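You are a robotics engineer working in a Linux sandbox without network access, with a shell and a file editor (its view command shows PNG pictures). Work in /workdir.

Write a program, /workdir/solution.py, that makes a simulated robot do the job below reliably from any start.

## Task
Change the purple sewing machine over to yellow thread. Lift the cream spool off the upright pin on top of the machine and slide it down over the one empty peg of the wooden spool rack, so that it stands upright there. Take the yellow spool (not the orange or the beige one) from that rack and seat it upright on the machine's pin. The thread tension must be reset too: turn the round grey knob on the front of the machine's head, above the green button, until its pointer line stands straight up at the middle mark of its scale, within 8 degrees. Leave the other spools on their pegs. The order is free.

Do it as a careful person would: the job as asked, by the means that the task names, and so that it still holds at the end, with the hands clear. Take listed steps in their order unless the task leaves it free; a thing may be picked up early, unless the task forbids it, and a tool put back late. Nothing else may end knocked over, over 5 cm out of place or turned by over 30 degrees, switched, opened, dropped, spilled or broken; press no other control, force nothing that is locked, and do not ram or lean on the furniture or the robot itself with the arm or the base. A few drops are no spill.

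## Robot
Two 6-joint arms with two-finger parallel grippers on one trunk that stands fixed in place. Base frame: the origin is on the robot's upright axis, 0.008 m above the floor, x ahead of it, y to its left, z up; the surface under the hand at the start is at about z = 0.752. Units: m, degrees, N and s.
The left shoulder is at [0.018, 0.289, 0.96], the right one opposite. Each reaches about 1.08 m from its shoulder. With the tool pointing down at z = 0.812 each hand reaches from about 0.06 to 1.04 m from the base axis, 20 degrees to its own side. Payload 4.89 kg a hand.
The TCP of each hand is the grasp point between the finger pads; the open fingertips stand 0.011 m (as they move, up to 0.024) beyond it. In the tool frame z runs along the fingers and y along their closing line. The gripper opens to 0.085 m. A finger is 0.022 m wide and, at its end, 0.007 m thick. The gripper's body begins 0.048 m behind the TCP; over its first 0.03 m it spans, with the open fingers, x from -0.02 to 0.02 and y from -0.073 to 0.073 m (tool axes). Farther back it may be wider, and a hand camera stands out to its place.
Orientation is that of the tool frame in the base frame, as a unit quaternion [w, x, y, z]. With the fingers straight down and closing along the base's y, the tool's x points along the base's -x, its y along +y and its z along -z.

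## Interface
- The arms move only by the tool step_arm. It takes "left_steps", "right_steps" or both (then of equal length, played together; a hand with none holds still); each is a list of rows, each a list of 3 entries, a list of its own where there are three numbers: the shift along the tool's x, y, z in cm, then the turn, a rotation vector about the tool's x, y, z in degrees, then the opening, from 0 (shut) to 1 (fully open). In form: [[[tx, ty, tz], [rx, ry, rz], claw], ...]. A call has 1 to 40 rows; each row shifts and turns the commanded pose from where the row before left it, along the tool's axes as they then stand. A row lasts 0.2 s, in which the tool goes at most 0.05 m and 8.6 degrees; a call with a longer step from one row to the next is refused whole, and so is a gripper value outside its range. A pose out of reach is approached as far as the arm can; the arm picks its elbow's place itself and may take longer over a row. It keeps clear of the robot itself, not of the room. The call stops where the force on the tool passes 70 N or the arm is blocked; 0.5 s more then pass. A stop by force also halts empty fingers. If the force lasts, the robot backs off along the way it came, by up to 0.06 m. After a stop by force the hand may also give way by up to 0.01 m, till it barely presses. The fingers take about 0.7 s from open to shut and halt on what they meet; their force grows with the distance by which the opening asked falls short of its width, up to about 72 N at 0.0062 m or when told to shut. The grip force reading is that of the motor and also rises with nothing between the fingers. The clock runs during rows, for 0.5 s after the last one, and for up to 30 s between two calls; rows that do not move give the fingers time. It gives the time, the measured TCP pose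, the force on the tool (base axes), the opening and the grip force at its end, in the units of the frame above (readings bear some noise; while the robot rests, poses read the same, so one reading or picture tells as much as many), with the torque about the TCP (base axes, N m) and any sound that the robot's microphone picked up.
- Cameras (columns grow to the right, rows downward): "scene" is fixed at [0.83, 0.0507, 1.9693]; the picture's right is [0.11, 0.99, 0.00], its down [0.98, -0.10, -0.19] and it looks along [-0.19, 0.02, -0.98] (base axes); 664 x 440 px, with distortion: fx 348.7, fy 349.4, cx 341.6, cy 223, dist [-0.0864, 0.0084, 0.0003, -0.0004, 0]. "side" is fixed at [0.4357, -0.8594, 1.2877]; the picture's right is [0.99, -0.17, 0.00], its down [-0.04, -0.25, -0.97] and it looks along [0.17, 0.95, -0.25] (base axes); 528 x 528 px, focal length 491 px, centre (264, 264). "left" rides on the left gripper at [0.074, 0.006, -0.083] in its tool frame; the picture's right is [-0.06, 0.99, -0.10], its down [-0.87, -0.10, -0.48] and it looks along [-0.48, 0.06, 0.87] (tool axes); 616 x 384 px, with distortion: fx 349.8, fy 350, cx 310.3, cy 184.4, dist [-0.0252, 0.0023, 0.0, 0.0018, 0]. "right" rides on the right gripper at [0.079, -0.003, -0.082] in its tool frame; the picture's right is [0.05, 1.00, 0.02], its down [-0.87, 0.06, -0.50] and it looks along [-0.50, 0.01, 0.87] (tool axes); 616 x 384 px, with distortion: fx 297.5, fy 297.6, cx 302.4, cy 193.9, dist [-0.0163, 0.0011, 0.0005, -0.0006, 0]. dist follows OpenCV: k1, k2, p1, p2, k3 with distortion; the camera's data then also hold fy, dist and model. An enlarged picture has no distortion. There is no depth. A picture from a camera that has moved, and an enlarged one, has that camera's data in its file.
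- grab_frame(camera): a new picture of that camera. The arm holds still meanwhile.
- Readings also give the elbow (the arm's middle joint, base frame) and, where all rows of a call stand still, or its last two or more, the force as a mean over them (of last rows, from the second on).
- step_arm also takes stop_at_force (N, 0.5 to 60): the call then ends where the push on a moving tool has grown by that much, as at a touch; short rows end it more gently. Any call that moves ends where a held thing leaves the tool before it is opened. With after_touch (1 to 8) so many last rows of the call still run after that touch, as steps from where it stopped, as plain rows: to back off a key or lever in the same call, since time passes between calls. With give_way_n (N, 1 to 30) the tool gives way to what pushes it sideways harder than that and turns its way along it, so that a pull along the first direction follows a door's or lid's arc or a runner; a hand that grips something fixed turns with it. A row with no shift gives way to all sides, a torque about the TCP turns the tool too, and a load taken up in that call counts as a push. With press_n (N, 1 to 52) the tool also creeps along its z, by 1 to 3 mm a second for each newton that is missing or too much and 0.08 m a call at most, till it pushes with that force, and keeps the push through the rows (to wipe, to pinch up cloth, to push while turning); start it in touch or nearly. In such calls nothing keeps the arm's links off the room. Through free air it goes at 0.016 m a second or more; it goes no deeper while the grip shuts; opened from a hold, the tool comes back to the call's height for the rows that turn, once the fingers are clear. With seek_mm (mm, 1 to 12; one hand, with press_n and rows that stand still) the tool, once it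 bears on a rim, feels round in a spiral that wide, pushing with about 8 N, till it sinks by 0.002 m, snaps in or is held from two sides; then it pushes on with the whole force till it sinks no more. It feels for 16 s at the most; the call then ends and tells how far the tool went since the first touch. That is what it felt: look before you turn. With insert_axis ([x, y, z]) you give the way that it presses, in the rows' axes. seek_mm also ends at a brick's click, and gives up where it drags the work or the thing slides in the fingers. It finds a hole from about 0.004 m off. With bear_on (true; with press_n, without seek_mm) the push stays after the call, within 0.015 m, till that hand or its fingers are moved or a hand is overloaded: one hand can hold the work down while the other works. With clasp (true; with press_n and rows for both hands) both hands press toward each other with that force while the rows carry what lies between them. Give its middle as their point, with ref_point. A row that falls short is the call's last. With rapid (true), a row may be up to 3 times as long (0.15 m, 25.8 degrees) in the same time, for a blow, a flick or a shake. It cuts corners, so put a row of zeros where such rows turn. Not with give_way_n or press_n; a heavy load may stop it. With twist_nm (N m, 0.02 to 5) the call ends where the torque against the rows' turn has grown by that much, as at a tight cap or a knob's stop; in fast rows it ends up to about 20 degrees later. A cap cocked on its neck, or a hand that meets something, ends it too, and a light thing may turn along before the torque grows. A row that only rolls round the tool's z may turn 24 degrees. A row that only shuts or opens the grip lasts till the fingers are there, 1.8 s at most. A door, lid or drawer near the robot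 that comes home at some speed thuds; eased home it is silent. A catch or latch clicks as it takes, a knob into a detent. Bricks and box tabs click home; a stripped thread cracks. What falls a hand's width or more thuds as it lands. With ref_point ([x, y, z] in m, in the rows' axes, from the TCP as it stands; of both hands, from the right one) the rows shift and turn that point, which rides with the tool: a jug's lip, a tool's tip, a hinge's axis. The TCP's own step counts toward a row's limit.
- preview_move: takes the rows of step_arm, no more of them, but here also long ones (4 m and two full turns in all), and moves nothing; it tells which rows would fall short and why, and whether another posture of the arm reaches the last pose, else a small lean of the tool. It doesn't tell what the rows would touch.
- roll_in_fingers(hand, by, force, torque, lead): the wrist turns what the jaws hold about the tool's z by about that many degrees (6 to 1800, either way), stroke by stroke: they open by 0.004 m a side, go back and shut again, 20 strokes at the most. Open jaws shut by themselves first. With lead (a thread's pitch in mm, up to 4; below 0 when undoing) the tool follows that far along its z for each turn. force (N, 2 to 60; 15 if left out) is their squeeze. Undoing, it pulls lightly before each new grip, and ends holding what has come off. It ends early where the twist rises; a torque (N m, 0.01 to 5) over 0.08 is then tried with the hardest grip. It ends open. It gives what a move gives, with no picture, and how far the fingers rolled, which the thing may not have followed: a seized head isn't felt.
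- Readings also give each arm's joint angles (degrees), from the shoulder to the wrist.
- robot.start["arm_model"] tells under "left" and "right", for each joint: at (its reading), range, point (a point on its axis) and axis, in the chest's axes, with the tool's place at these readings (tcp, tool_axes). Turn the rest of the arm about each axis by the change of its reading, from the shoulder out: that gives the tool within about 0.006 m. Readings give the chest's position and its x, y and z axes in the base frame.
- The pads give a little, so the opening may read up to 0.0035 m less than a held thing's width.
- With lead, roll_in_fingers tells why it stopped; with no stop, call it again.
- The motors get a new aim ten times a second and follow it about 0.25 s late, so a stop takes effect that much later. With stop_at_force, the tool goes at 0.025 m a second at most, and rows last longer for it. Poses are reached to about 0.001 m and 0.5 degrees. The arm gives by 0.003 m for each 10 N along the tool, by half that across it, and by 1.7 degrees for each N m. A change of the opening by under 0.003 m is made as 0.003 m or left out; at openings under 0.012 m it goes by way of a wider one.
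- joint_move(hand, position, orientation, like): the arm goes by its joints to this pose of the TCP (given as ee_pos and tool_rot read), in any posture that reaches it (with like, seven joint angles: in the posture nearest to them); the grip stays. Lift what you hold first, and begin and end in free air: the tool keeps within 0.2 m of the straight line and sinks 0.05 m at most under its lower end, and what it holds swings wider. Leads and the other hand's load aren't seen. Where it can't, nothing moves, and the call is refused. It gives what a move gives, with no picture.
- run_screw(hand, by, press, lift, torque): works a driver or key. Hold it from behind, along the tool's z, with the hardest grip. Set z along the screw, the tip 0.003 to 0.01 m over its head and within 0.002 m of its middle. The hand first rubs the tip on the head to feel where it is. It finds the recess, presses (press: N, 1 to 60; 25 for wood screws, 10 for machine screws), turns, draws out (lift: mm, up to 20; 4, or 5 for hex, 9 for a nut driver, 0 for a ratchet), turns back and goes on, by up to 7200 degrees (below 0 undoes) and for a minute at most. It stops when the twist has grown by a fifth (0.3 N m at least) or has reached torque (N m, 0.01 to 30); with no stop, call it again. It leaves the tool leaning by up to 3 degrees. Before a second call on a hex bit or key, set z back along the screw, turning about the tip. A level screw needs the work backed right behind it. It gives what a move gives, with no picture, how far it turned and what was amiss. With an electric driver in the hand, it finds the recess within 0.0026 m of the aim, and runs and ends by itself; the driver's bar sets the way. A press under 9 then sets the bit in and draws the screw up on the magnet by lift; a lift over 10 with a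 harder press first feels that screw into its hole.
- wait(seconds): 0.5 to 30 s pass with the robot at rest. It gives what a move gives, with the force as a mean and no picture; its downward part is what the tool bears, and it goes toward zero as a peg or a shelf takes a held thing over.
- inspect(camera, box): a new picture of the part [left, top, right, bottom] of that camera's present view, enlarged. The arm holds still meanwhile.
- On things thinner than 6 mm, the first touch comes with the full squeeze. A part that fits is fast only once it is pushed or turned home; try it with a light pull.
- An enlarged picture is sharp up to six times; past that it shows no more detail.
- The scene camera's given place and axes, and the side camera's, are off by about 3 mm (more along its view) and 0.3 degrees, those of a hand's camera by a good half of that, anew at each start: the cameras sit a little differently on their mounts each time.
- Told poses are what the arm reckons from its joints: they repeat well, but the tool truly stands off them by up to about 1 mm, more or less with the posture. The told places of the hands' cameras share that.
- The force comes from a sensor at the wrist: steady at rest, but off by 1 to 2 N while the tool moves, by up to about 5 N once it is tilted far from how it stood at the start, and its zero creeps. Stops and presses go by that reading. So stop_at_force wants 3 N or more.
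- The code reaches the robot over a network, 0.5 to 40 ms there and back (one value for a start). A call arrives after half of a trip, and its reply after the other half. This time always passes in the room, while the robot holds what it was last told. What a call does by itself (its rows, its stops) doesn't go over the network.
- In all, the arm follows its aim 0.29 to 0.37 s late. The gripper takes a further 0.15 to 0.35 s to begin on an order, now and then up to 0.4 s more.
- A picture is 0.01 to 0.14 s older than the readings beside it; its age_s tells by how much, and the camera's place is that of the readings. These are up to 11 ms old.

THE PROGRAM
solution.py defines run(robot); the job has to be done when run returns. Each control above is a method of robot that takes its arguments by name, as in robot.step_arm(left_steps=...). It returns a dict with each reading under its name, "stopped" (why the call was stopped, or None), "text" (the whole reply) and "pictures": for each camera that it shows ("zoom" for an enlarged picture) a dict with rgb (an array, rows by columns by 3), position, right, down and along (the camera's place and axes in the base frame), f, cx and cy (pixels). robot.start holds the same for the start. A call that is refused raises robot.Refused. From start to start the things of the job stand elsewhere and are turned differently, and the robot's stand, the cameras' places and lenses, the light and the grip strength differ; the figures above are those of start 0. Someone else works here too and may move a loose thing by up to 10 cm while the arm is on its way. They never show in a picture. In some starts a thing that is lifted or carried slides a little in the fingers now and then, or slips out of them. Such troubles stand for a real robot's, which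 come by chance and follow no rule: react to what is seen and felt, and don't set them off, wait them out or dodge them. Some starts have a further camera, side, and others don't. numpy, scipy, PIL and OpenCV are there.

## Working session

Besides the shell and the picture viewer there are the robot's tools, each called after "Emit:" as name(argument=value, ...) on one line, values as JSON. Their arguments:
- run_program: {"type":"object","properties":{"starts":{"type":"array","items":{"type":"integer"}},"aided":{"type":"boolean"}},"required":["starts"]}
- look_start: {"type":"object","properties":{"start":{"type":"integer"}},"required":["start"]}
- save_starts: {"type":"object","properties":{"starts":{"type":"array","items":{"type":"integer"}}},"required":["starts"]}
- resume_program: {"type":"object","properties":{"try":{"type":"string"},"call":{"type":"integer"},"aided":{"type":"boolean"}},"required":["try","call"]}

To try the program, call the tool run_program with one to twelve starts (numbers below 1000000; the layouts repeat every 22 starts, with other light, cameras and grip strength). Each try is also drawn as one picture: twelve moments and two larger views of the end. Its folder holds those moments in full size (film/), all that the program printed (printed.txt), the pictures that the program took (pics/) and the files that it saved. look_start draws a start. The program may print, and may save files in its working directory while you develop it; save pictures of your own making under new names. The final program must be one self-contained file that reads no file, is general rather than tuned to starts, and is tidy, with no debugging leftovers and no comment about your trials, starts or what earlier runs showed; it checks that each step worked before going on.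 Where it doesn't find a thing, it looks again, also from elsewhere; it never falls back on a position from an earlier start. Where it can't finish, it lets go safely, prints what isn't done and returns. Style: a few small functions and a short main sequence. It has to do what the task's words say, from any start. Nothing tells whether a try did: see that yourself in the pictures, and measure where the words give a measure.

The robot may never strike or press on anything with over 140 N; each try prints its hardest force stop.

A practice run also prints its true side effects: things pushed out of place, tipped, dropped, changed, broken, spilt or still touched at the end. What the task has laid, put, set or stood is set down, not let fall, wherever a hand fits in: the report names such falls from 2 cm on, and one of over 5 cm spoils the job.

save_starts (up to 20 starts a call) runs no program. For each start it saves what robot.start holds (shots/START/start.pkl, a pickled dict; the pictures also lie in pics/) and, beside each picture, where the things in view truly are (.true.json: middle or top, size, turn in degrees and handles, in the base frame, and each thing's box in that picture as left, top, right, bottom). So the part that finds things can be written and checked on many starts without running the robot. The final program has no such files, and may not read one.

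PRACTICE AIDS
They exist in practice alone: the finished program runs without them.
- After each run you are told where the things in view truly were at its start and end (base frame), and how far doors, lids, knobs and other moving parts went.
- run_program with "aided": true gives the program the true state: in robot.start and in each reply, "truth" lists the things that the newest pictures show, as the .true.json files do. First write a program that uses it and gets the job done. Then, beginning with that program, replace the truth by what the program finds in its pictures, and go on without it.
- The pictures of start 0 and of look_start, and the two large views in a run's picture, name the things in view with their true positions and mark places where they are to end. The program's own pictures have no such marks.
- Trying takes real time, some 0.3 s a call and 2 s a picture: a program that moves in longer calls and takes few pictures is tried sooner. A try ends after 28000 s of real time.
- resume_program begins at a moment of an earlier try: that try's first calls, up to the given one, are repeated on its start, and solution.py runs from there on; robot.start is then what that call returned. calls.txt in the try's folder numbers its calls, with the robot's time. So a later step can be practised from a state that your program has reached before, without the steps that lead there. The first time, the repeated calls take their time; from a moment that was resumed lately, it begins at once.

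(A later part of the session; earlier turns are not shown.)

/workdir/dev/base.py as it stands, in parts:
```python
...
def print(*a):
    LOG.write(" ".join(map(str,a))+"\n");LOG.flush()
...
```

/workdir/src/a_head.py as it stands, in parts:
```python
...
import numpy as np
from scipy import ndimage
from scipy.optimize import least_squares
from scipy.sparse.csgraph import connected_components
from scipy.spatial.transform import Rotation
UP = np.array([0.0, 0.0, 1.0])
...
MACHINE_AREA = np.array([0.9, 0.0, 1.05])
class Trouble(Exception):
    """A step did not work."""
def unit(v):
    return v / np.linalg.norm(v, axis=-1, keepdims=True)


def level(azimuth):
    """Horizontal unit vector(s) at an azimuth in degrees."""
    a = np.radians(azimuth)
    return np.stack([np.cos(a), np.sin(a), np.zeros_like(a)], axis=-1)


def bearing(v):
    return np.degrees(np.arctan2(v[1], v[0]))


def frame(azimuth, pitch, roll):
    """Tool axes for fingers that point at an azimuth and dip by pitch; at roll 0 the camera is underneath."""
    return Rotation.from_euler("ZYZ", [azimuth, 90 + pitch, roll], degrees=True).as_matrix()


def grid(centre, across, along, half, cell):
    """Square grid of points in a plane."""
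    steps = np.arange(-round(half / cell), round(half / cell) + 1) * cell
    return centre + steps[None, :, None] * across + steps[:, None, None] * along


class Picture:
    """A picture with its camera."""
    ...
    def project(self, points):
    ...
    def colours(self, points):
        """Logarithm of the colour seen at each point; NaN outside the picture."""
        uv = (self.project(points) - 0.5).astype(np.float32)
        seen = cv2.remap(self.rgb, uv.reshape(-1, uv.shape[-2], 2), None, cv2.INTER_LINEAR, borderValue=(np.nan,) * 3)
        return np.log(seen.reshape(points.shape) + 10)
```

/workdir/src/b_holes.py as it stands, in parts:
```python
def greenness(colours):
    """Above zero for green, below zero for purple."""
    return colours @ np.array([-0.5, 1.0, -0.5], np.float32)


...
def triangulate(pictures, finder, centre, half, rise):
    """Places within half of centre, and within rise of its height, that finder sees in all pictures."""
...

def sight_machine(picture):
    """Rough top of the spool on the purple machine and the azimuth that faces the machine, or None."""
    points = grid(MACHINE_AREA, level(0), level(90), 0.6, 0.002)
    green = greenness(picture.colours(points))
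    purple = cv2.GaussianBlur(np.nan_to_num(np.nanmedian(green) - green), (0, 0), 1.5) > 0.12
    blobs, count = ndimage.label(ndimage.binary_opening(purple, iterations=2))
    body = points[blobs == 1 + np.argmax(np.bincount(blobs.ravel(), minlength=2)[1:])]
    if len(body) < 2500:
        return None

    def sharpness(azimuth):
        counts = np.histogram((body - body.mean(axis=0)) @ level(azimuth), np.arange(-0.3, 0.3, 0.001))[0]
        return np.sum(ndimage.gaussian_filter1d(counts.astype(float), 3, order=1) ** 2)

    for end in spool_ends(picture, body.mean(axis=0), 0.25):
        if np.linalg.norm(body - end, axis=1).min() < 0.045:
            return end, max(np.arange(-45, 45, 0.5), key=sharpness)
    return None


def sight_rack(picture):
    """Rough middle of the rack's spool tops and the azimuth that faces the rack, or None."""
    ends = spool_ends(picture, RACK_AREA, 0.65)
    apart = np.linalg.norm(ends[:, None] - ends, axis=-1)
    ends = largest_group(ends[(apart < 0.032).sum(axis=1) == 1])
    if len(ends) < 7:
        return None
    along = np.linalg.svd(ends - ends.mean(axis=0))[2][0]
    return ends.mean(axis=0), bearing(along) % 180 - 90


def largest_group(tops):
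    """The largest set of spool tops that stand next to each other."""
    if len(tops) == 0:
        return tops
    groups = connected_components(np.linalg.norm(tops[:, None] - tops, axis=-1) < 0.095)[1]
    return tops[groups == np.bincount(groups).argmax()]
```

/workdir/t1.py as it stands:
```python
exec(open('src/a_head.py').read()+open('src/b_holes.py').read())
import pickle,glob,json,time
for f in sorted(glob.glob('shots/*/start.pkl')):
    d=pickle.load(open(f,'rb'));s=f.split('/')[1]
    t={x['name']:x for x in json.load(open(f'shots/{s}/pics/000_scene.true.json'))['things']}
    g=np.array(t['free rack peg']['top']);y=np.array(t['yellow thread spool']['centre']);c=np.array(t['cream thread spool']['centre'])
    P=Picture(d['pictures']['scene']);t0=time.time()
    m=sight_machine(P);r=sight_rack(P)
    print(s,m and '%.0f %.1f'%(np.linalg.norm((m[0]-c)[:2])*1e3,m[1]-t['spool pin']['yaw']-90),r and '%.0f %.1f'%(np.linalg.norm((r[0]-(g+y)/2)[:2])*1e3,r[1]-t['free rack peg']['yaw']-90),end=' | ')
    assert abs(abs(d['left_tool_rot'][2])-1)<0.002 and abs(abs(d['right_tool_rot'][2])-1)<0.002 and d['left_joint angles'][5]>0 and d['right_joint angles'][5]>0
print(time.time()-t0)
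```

View /workdir/my/a.png

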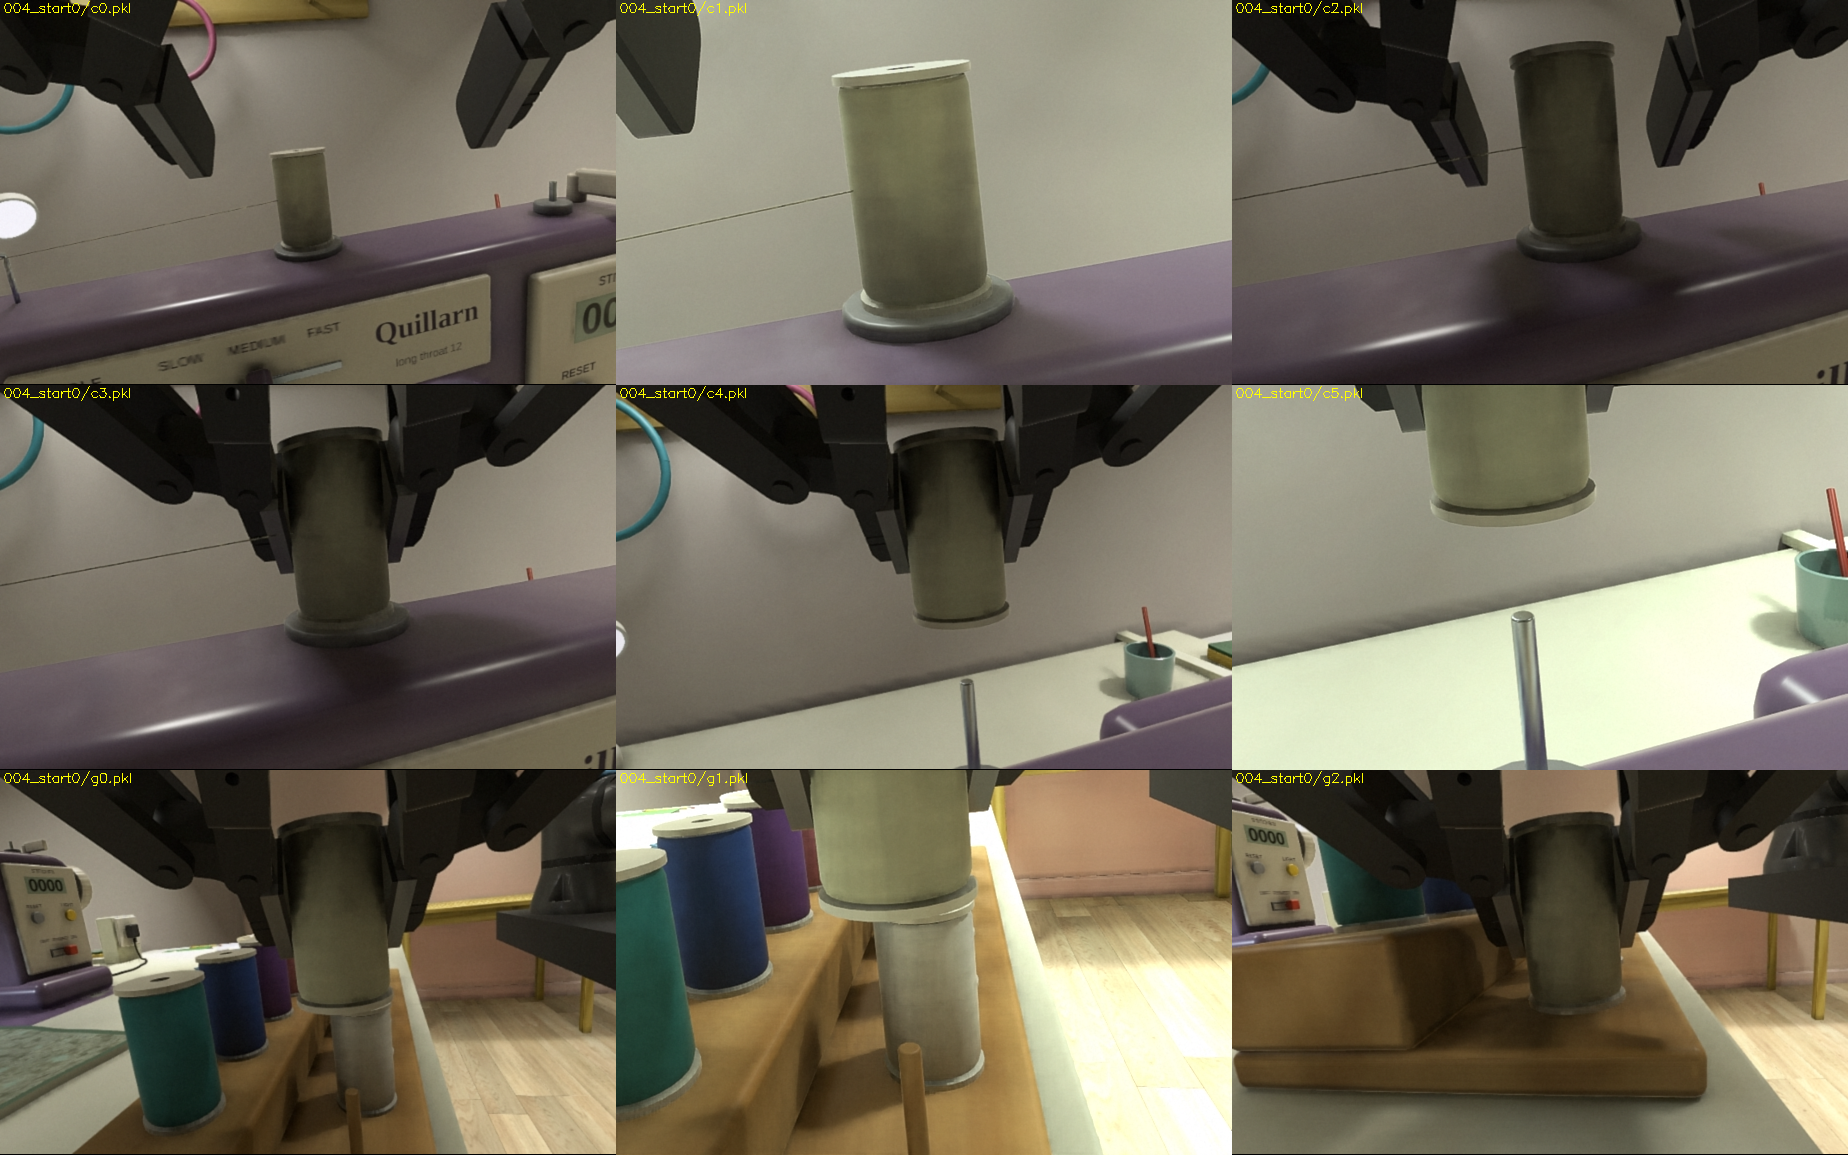

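View /workdir/my/b.png

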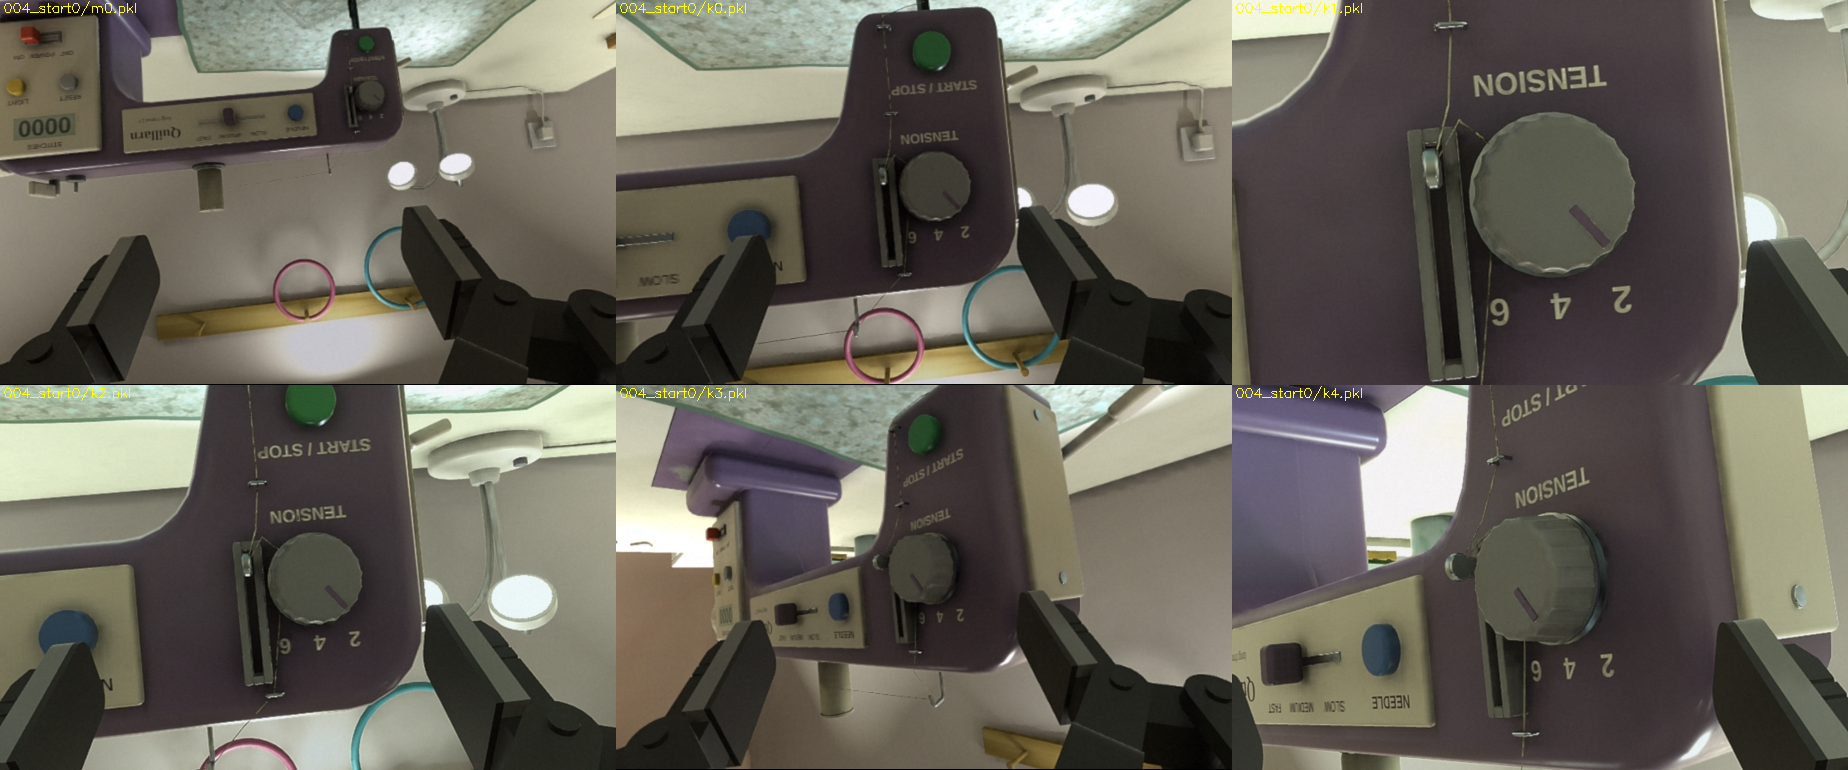

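```bash
cd /workdir && python - <<'E'
import scipy,cv2,numpy,os;print(scipy.__version__,cv2.__version__,numpy.__version__,os.cpu_count())
import json,glob,numpy as np
S=set();D=[]
for f in glob.glob('shots/*/pics/000_scene.true.json'):
    t={x['name']:x for x in json.load(open(f))['things']}
    S.add(tuple(t['cream thread spool']['size']));S.add(tuple(t['yellow thread spool']['size']))
    D.append([np.linalg.norm(np.subtract(t['free rack peg']['top'],t['yellow thread spool']['centre'])),np.linalg.norm(np.subtract(t['spool pin']['top'],t['tension dial']['centre'])) if 'tension dial' in t else np.nan])
print(S,np.nanmin(D,0),np.nanmax(D,0))
E
cat dev/e4.py | head -60; cat mont.py; cat summ.py; tail -5 runs/006_start9/log.txt | cut -c1-400
```

```text
1.16.1 4.12.0 2.3.5 2
{(0.032, 0.032, 0.055)} [0.35852197 0.22193242] [0.35998056 0.22314345]
def pokes(a,G,R,tag):
    for d in ([1.5,0],[2,0],[2.5,0],[3,0],[4,0],[-1.5,0],[-2,0],[-2.5,0],[-3,0],[-4,0],[0,2],[0,3],[0,-2],[0,-3],[7,0]):
        o=np.r_[d,0]/1000
        a.line(G+o+[0,0,0.056],R,step=0.01);a.line(G+o+[0,0,0.053],R);a.line(G+o+[0,0,0.052],R)
        p=a.p
        a.line(a.p-[0,0,0.022],step=0.002,stop_at_force=4)
        print('POKE',tag,d,'from',((p-G)*1000).round(1),'to',((a.p-G)*1000).round(1),bool(a.r['stopped']),a.r['left_wrist_force'])
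        a.line(a.p+[0,0,0.025],step=0.01)
def run(robot):
    T=truth(robot.start)
    a=Arm(robot,'left');b=Arm(robot,'right')
    b.line([0.45,-0.5,1.2],ori(0,90))
    c=np.array(T['cream thread spool']['centre']);g=np.array(T['free rack peg']['top'])
    R=ori(-15,45);G=c+[0,0,0.012]
    a.line(G-R[:,2]*0.1,R,claw=0.55);a.line(G,R,step=0.01);a.line(G,R)
    a.line(claw=0.3,hold=2)
    G=a.p
    a.line(G+[0,0,0.06],R,step=0.005)
    pokes(a,G,R,'pin')
    a.line(G+[0,0,0.07],R);a.line(G+[-0.15,0,0.07],R);a.line(G+[-0.15,0,0.2],R)
    R2=ori(60,0)
    X=a.p-[0,0,0.04]
    b.line(b.view(X,R2,0.25),R2);p=b.pic('u0');b.zoom('u1',p,X,0.04)
    b.line([0.45,-0.5,1.2],ori(0,90))
    R=ori(-45,45)
    a.line(g+[0,0,0.2],R);a.line(g+[0,0,0.11],R)
    pokes(a,g+[0,0,0.0395],R,'peg')
    G=g+[0,0,0.0395]
    a.line(G+[0.004,0,0.05],R);a.line(G+[0.004,0,0.05],R)
    a.line(a.p-[0,0,0.022],step=0.002,stop_at_force=4)
    r=robot.step_arm(left_steps=[[[0,0,0],[0,0,0],0.3]]*3,press_n=6,seek_mm=6,insert_axis=(a.R.T@[0,0,-1]).tolist());a.r=r
    a.log('SEEK');print('SEEK',(a.p-G)*1000,r['text'][-500:])
import cv2,numpy as np,sys
def mont(files,out,cols,scale=1):
    ims=[cv2.imread(f) if isinstance(f,str) else f for f in files]
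    h=max(i.shape[0] for i in ims);w=max(i.shape[1] for i in ims)
    rows=(len(ims)+cols-1)//cols
    M=np.zeros((rows*h,cols*w,3),np.uint8)
    for n,i in enumerate(ims):
        M[(n//cols)*h:(n//cols)*h+i.shape[0],(n%cols)*w:(n%cols)*w+i.shape[1]]=i
    if scale!=1: M=cv2.resize(M,None,fx=scale,fy=scale,interpolation=cv2.INTER_AREA if scale<1 else cv2.INTER_CUBIC)
    cv2.imwrite(out,M)
if __name__=='__main__':
    mont(sys.argv[4:],sys.argv[1],int(sys.argv[2]),float(sys.argv[3]))
import json,pickle,sys
import numpy as np
for s in map(int,sys.argv[1:]):
    t={x['name']:x for x in json.load(open(f'shots/{s}/pics/000_scene.true.json'))['things']}
    d=pickle.load(open(f'shots/{s}/start.pkl','rb'))
    c=t['cream thread spool'];p=t['free rack peg'];y=t['yellow thread spool'];k=t['tension dial']
    print(s,'cream',c['centre'],c['size'][1:],c['yaw'],'peg',p['top'],p['yaw'],'yel',y['centre'],y['size'][1:],'dial',k['pivot'],k['axis'],k['now'],k['shut_open'],'L',np.round(d['left_ee_pos'],2),'R',np.round(d['right_ee_pos'],2),len(d['pictures']))
right 50 -30 0.1 right hand would fall short: row 3, 4 (row 3: the arm would meet the other arm; short by 0.079 m and 3.0 degrees; no clear posture reaches the last pose from here)
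right 50 0 0.1 right hand would fall short: row 3, 4 (row 3: the arm would meet the other arm; short by 0.107 m and 0.0 degrees; no clear posture reaches the last pose from here)
right 50 30 0.2 right hand would fall short: row 3, 4 (row 3: the arm would meet the other arm; short by 0.074 m and 3.0 degrees; no clear posture reaches the last pose from here; it does with the tool turned by [3.0, 27.0, 13.0] degrees about the base axes)
right 50 50 0.1 right hand would fall short: row 3, 4 (row 3: the arm would meet the other arm; short by 0.022 m and 2.0 degrees; no clear posture reaches the last pose from here; it does with the tool turned by [-3.0, 13.0, 7.0] degrees about the base axes)
right 50 70 0.1 every row is in reach
```

```bash
cd /workdir && python - <<'E'
import re
s=open('src/b_holes.py').read()
i=s.index('def sight_machine');j=s.index('def sight_rack')
s=s[:i]+'''def sight_machine(picture):
    """Rough middle of the purple machine and the azimuth that faces it, or None."""
    points = grid(MACHINE_AREA, level(0), level(90), 0.6, 0.002)
    green = greenness(picture.colours(points))
    purple = cv2.GaussianBlur(np.nan_to_num(np.nanmedian(green) - green), (0, 0), 1.5) > 0.08
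    blobs = ndimage.label(ndimage.binary_closing(ndimage.binary_opening(purple, iterations=2), iterations=8))[0]
    body = points[blobs == 1 + np.argmax(np.bincount(blobs.ravel(), minlength=2)[1:])]
    if len(body) < 2500:
        return None
    corners = cv2.boxPoints(cv2.minAreaRect(body[:, :2].astype(np.float32)))
    along = max(np.diff(corners, axis=0), key=np.linalg.norm)
    return np.append(corners.mean(axis=0), MACHINE_AREA[2]), bearing(along) % 180 - 90


'''+s[j:]
open('src/b_holes.py','w').write(s)
E
python t1.py
```

```text
0 462 89.5 7 -0.5 | 1 72 0.8 6 -0.5 | 10 32 1.1 8 -0.8 | 100 36 -0.1 4 -1.1 | 1000 75 0.8 1 -1.2 | 11 33 4.0 10 -0.1 | 12 86 -0.2 11 -2.6 | 123456 48 3.5 1 -0.8 | 13 53 1.4 7 -0.5 | 14 57 -0.3 2 -1.1 | 15 65 1.0 21 -5.7 | 16 79 1.1 9 2.8 | 17 72 1.0 9 -0.7 | 18 66 -0.3 4 -0.1 | 19 76 0.9 4 -0.8 | 2 67 0.7 7 -0.4 | 20 91 1.0 2 -0.7 | 200 32 2.7 14 -1.7 | 20002 20 0.0 1 -0.4 | 21 82 0.6 6 -1.3 | 22 41 0.0 28 -0.6 | 23 83 0.3 21 -2.9 | 234567 45 -0.0 11 -1.1 | 24 53 0.1 2 -0.6 | 25 39 2.0 3 -0.9 | 26 135 0.0 17 -2.5 | 27 48 1.3 2 -0.4 | 28 61 2.0 18 -2.1 | 29 55 1.4 2 -0.6 | 3 124 -0.0 16 -2.3 | 30 79 0.3 13 -2.8 | 300 33 0.7 None | 31 81 -0.3 12 -3.2 | 32 15 0.3 15 -2.2 | 33 42 1.3 11 -0.5 | 34 38 0.2 4 -0.9 | 345678 25 0.3 3 -1.1 | 35 77 0.4 5 -0.8 | 36 32 -0.3 18 -2.9 | 37 45 6.6 5 -0.4 | 38 30 0.1 9 -0.6 | 39 56 1.0 6 -0.5 | 4 76 0.9 11 -0.2 | 400 16 0.0 17 -1.2 | 456789 54 0.3 6 -0.7 | 5 58 0.0 3 -1.1 | 500 74 0.2 10 -0.4 | 5001 45 0.3 4 -3.0 | 567890 60 0.0 3 -0.6 | 6 74 0.6 93 -12.9 | 678901 31 -0.1 7 -1.3 | 7 62 1.0 9 -0.7 | 750 24 -0.3 6 -1.1 | 77003 59 0.2 8 -1.1 | 789012 16 1.5 9 0.0 | 8 58 1.1 2 0.1 | 890123 71 0.2 8 -1.3 | 9 81 0.8 3 0.2 | 901234 49 6.8 7 -0.0 | 999999 51 7.5 3 0.1 | 0.17528557777404785
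```

```bash
cd /workdir && python - <<'E'
s=open('src/b_holes.py').read()
i=s.index('def sight_machine');j=s.index('def sight_rack')
s=s[:i]+'''def sight_machine(picture):
    """Rough middle of the purple machine and the azimuth that faces it, or None."""
    points = grid(MACHINE_AREA, level(0), level(90), 0.6, 0.002)
    green = greenness(picture.colours(points))
    purple = cv2.GaussianBlur(np.nan_to_num(np.nanmedian(green) - green), (0, 0), 1.5)
    blobs = ndimage.label(ndimage.binary_closing(ndimage.binary_opening(purple > 0.08, iterations=2), iterations=8))[0]
    body = blobs == 1 + np.argmax(np.bincount(blobs[purple > 0.13], minlength=2)[1:])
    if body.sum() < 2500:
        return None
    dy, dx = np.gradient(ndimage.gaussian_filter(body.astype(float), 3))
    return points[body].mean(axis=0), np.angle(np.sum((dx + 1j * dy) ** 4), deg=True) / 4


'''+s[j:]
open('src/b_holes.py','w').write(s)
E
cat > t1.py <<'E'
exec(open('src/a_head.py').read()+open('src/b_holes.py').read())
import pickle,glob,json,time
for f in sorted(glob.glob('shots/*/start.pkl')):
    d=pickle.load(open(f,'rb'));s=f.split('/')[1]
    t={x['name']:x for x in json.load(open(f'shots/{s}/pics/000_scene.true.json'))['things']}
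    c=np.array(t['cream thread spool']['centre'])
    P=Picture(d['pictures']['scene'])
    m=sight_machine(P)
    print(s,m and '%.0f %.0f %.1f'%(*((m[0]-c)[:2]*1e3),m[1]-t['spool pin']['yaw']-90),end=' | ')
E
python t1.py
```

```text
0 -36 -39 0.3 | 1 -55 -75 -0.1 | 10 -21 -54 1.3 | 100 -38 -50 -1.4 | 1000 -47 -92 0.6 | 11 -30 -34 0.8 | 12 -76 -28 -1.6 | 123456 -30 -34 0.6 | 13 -43 -47 0.8 | 14 -42 -63 -0.1 | 15 -54 -36 -0.9 | 16 -62 -26 -0.5 | 17 -58 -50 -0.4 | 18 -54 -40 -0.4 | 19 -62 -64 -0.1 | 2 -51 -60 0.7 | 20 -74 -55 -1.8 | 200 -15 -23 1.1 | 20002 -18 -45 -0.6 | 21 -61 -79 0.0 | 22 -35 -65 1.0 | 23 -53 -102 -0.3 | 234567 -47 -52 -0.4 | 24 -39 -56 0.8 | 25 -25 -8 -0.4 | 26 -120 -57 0.1 | 27 -39 -45 1.2 | 28 -38 -94 -1.0 | 29 -42 -42 0.6 | 3 -118 -46 -1.2 | 30 -65 -89 -2.1 | 300 -184 -176 1.1 | 31 -56 -76 -0.9 | 32 -9 -55 1.0 | 33 -29 -39 0.9 | 34 -34 -34 -0.7 | 345678 -16 -44 -0.6 | 35 -59 -79 -0.3 | 36 5 -90 -0.5 | 37 -25 -33 0.4 | 38 -26 -58 -2.1 | 39 -53 -28 2.0 | 4 -63 -68 -0.1 | 400 -12 -35 -0.4 | 456789 -50 -54 -0.1 | 5 -48 -70 -1.2 | 500 -53 -89 -1.3 | 5001 -27 -83 -0.4 | 567890 -44 -88 -0.6 | 6 -63 -71 -0.4 | 678901 -32 -53 -0.6 | 7 -48 -39 0.6 | 750 -9 -74 -0.3 | 77003 -53 -72 -1.3 | 789012 -13 -42 -0.2 | 8 -52 -30 0.1 | 890123 -52 -99 -2.5 | 9 -61 -53 0.4 | 901234 -29 -29 1.1 | 999999 -26 -11 1.9 | 
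```

```bash
cd /workdir && cat > src/d_arm.py <<'E'


class Arm:
    """One arm, with its gripper and its camera."""

    def __init__(self, robot, side):
        self.robot, self.side, self.reply, self.gap = robot, side, robot.start, FULL_GAP
        outward = 1 if side == "left" else -1
        self.shoulder = np.array([0.03, 0.29 * outward, 0.96])
        self.home = np.array([0.33, 0.65 * outward, TRAVEL_HEIGHT]), frame(30 * outward, 70, 0)
        picture = self.picture()
        self.camera_place = (picture.eye - self.position) @ self.axes
        self.camera_axes = picture.axes @ self.axes

    @property
    def position(self):
        return np.array(self.reading("ee_pos"))

    @property
    def axes(self):
        return Rotation.from_quat(np.roll(self.reading("tool_rot"), -1)).as_matrix()

    def reading(self, name):
        return self.reply[f"{self.side}_{name}"]

    def rows(self, poses, step):
        """Rows that lead in straight lines through the poses."""
        rows, position, axes = [], self.position, self.axes
        for goal, goal_axes in poses:
            shift, turn = goal - position, Rotation.from_matrix(axes.T @ goal_axes).as_rotvec()
            count = int(max(norm(shift), 0.25 * norm(turn)) / step) + 1
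            for _ in range(count):
                rows.append([(100 * shift @ axes / count).tolist(), np.degrees(turn / count).tolist(), self.gap / FULL_GAP])
                axes = axes @ Rotation.from_rotvec(turn / count).as_matrix()
            position = goal
        return rows

    def play(self, rows, **options):
        """Play rows, and tell why they stopped early, if they did."""
        for first in range(0, len(rows), 40):
            self.reply = self.robot.step_arm(**{f"{self.side}_steps": rows[first:first + 40]}, **options)
            if self.reply["stopped"]:
                break
        return self.reply["stopped"]

    def rest(self, **options):
        return self.play([[[0, 0, 0], [0, 0, 0], self.gap / FULL_GAP]] * 3, **options)

    def grip(self, gap):
        self.gap = gap
        self.rest()

    def move(self, position, axes=None, step=0.035):
        """Move through free air, and make sure of arriving."""
        axes = self.axes if axes is None else axes
        stopped = self.play(self.rows([(position, axes)], step))
        if stopped or norm(self.position - position) > 0.01 or norm(self.axes - axes) > 0.1:
            raise Trouble(f"the {self.side} hand did not arrive ({stopped or 'out of reach'})")

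    def feel(self, position, force=4, step=0.004):
        """Move slowly, and tell whether a touch ended the move."""
        return bool(self.play(self.rows([(position, self.axes)], step), stop_at_force=force))

    def swing(self, position, axes, posture):
        """Move by the joints, into the posture nearest to the given one."""
        quaternion = np.roll(Rotation.from_matrix(axes).as_quat(), 1)
        self.reply = self.robot.joint_move(hand=self.side, position=position.tolist(),
                                           orientation=quaternion.tolist(), like=posture)

    def travel(self, position, axes):
        """Go up, across over everything on the table, and down."""
        for point, turn in ((self.position, self.axes), (position, axes)):
            if point[2] < TRAVEL_HEIGHT - 0.01:
                self.move(np.append(point[:2], TRAVEL_HEIGHT), turn)
        self.move(position, axes)

    def park(self):
        if norm(self.position - self.home[0]) > 0.02:
            self.travel(*self.home)

    def reaches(self, *poses):
        reply = self.robot.preview_move(**{f"{self.side}_steps": self.rows(poses, 0.12)})
        return "every row is in reach" in reply["text"]

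    def picture(self):
        return Picture(self.robot.grab_frame(camera=self.side)["pictures"][self.side])

    def viewpoints(self, target, axes, distance):
        """Three poses side by side from which the camera sees target clear of the fingers."""
        rays = np.array([[-0.22, -0.2, 1], [0, -0.28, 1], [0.22, -0.2, 1]]) @ self.camera_axes
        return [(target - axes @ (self.camera_place + distance * ray), axes) for ray in rays]

    def look(self, target, axes, distance):
        pictures = []
        for pose in self.viewpoints(target, axes, distance):
            (self.move if pictures else self.travel)(*pose)
            pictures.append(self.picture())
            ZOOM(self, pictures[-1], target, distance)  #D
        return pictures
E
cat > dev/wrap.py <<'E'


import pickle, time, traceback
np.set_printoptions(precision=4, suppress=True, linewidth=200)
_LOG = open("log.txt", "w")
_STATE = {"n": 0, "tag": "", "truth": {}, "reply": None}
def log(*a):
    _LOG.write(" ".join(map(str, a)) + "\n"); _LOG.flush()
def TAG(t):
    _STATE["tag"] = t; log("##", t)
def TRUE(name, key="centre"):
    t = _STATE["truth"].get(name)
    return np.array(t[key], float) if t else np.full(3, np.nan)
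def ZOOM(arm, picture, target, distance):
    if distance < 0.3 and _STATE["truth"]:
        u, v = picture.project(target); h = 0.045 * picture.focal[0] / distance
        arm.robot.inspect(camera=arm.side, box=[int(max(0, u - h)), int(max(0, v - h)), int(u + h), int(v + h)])
class _Spy:
    def __init__(s, robot):
        s._r, s.start, s.Refused = robot, robot.start, robot.Refused
        s._note(robot.start)
    def _note(s, r):
        if r.get("truth"):
            _STATE["truth"].update({t["name"]: t for t in (r["truth"]["things"] if isinstance(r["truth"], dict) else r["truth"])})
        if "left_ee_pos" in r:
            _STATE["reply"] = {k: v for k, v in r.items() if k.startswith(("left", "right", "clock"))}
    def __getattr__(s, name):
        def call(**kw):
            try:
                r = getattr(s._r, name)(**kw)
            except s.Refused as e:
                log(name, "REFUSED", e); raise
            s._note(r)
            h = kw.get("hand") or ("left" if "left_steps" in kw else "right")
            if name == "preview_move":
                log("preview", h, r["text"][:150])
            elif name in ("grab_frame", "inspect"):
                for cam, p in r["pictures"].items():
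                    _STATE["n"] += 1
                    f = "p%03d_%s_%s.pkl" % (_STATE["n"], _STATE["tag"], cam)
                    pickle.dump(dict(p, truth=dict(_STATE["truth"]), reply=_STATE["reply"], side=kw["camera"]), open(f, "wb"))
                    log("pic", f)
            else:
                log(name, h, {k: v for k, v in kw.items() if k in ("stop_at_force", "press_n", "seek_mm", "give_way_n", "twist_nm")}, "t", r["clock"], r[h + "_ee_pos"], "F", r[h + "_wrist_force"], "gap", r[h + "_finger_gap"], "q", r[h + "_joint angles"], r["stopped"])
            return r
        return call
_run = run
def run(robot):
    try:
        _run(_Spy(robot))
    except Exception:
        log(traceback.format_exc()); raise
E
cat > build.py <<'E'
import sys,glob,re
parts=sorted(glob.glob('src/*.py'))
s=''.join(open(p).read() for p in parts)
if sys.argv[1]=='final':
    s=''.join(l for l in s.splitlines(True) if not l.rstrip().endswith('#D'))
else:
    for extra in sys.argv[2:]: s+=open(extra).read()
    s+=open('dev/wrap.py').read()
open('solution.py','w').write(s);compile(s,'solution.py','exec');print(len(s.splitlines()),'lines')
E
python - <<'E'
s=open('/workdir/src/a_head.py').read()
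s=s.replace("from scipy import ndimage\nfrom scipy.optimize import least_squares\n","from numpy.linalg import norm\nfrom scipy import ndimage\nfrom scipy.optimize import differential_evolution\n").replace("np.linalg.norm","norm")
s=s.replace("1.05])\n","1.05])\nTRAVEL_HEIGHT = 1.17\nFULL_GAP = 0.085\n")
open('/workdir/src/a_head.py','w').write(s)
s=open('/workdir/src/b_holes.py').read().replace("np.linalg.norm","norm")
s+='''

def empty_pegs(tops):
    """Where a spool top is missing from the rack's rectangular pattern."""
    near = 1.45 * np.median(np.sort(norm(tops[:, None] - tops, axis=-1))[:, 1])
    gaps = []
    for a, b, c in itertools.permutations(tops, 3):
        corner = max(norm(b - a), norm(c - a)) < near and abs(unit(b - a) @ unit(c - a)) < 0.2
        if corner and norm(b + c - a - np.array([*tops, *gaps]), axis=1).min() > 0.02:
            gaps.append(b + c - a)
    return gaps
'''
open('/workdir/src/b_holes.py','w').write(s)
E
cat > dev/e5.py <<'E'


def carry(arm, name, dst, top, seat, az0, az1):
    for pitch in (50, 42, 35):
        R0, R1 = frame(az0, pitch, 0), frame(az1, pitch, 0)
        if arm.reaches((top+0.06*UP, R0), (top-0.02*UP, R0)) and arm.reaches((seat+0.06*UP, R1), (seat-0.02*UP, R1)): break
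    else: raise Trouble('no reach')
    TAG('spool')
    P = arm.look(top-0.02*UP, frame(az0, 50, 0), 0.25)
    f = triangulate(P, spool_ends, top, 0.012, 0.012)
    log('ERR close', (f-TRUE(name)-0.0275*UP)*1e3)
    if len(f): top = f[0]
    arm.gap = 0.047
    arm.move(top+0.04*UP, R0)
    arm.feel(top-0.017*UP)
    TAG('between'); arm.picture()
    arm.grip(0)
    TAG('held'); arm.picture()
    arm.move(top+0.05*UP, step=0.005)
    arm.picture()
    TAG('peg')
    P = arm.look(seat-0.025*UP, frame(az1, 50, 0), 0.25)
    arm.move(seat+0.05*UP, R1)
    TAG('held'); arm.picture()
    arm.move(seat+0.042*UP, R1)
    log('ERR seat', (TRUE(name)-TRUE(dst,'top'))*1e3)
    arm.feel(seat-0.025*UP, step=0.002)
    if arm.position[2] > seat[2]-0.005:
        arm.rest(press_n=6, seek_mm=9, insert_axis=(-UP@arm.axes).tolist())
    arm.picture()
    log('ERR seated', (TRUE(name)-TRUE(dst,'top'))*1e3)
    arm.grip(0.044)
    arm.move(arm.position+0.08*UP, step=0.01)
    arm.park()

def run(robot):
    L, R = Arm(robot, 'left'), Arm(robot, 'right')
    L.park(); R.park()
    TAG('scene')
    S = Picture(robot.grab_frame(camera='scene')['pictures']['scene'])
    (m, maz), (r, raz) = sight_machine(S), sight_rack(S)
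    TAG('rack')
    a = L if r[1] < 0 else R
    tops = largest_group(triangulate(a.look(r, frame(raz, 80, 0), 0.42), spool_ends, r, 0.28, 0.08))
    a.park()
    gaps = empty_pegs(tops)
    yellow = tops[np.argmin(norm(tops-TRUE('yellow thread spool')-0.0275*UP, axis=1))]
    log('ERR rack', len(tops), (np.array(gaps)-TRUE('free rack peg','top')-0.055*UP)*1e3, (yellow-TRUE('yellow thread spool')-0.0275*UP)*1e3)
    TAG('machine')
    f = triangulate(L.look(m, frame(maz, 50, 0), 0.4), spool_ends, m, 0.25, 0.1)
    log('ERR machine', (f-TRUE('cream thread spool')-0.0275*UP)*1e3)
    cream = f[0]
    for args in ((L, 'cream thread spool', 'free rack peg', cream, gaps[0], bearing(cream-L.shoulder), raz-(60 if gaps[0][0]>0.4 else 95)),
                 (R, 'yellow thread spool', 'spool pin', yellow, cream, raz+80, bearing(cream-R.shoulder))):
        try: carry(*args)
        except Trouble as e:
            log('ERR TROUBLE', e); args[0].park()
    TAG('button'); L.gap = FULL_GAP
    b = m-0.15*UP+0.12*level(maz+90)
    f = triangulate(L.look(b, frame(maz, 45, 0), 0.45), green_buttons, b, 0.3, 0.1)
    k = TRUE('tension dial')
    log('ERR button', (f-k)*1e3)
    TAG('knob')
    A = frame(maz, 0, 90)
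    L.swing(np.append((k-0.12*level(maz))[:2], TRAVEL_HEIGHT), A, [10, 20, 0, 100, 30, -90, -90])
    L.look(k, frame(maz+10, 0, 90), 0.2)
    L.move(k-0.1*level(maz)+0.22*UP)
E
python build.py dev dev/e5.py
```

```text
392 lines
```

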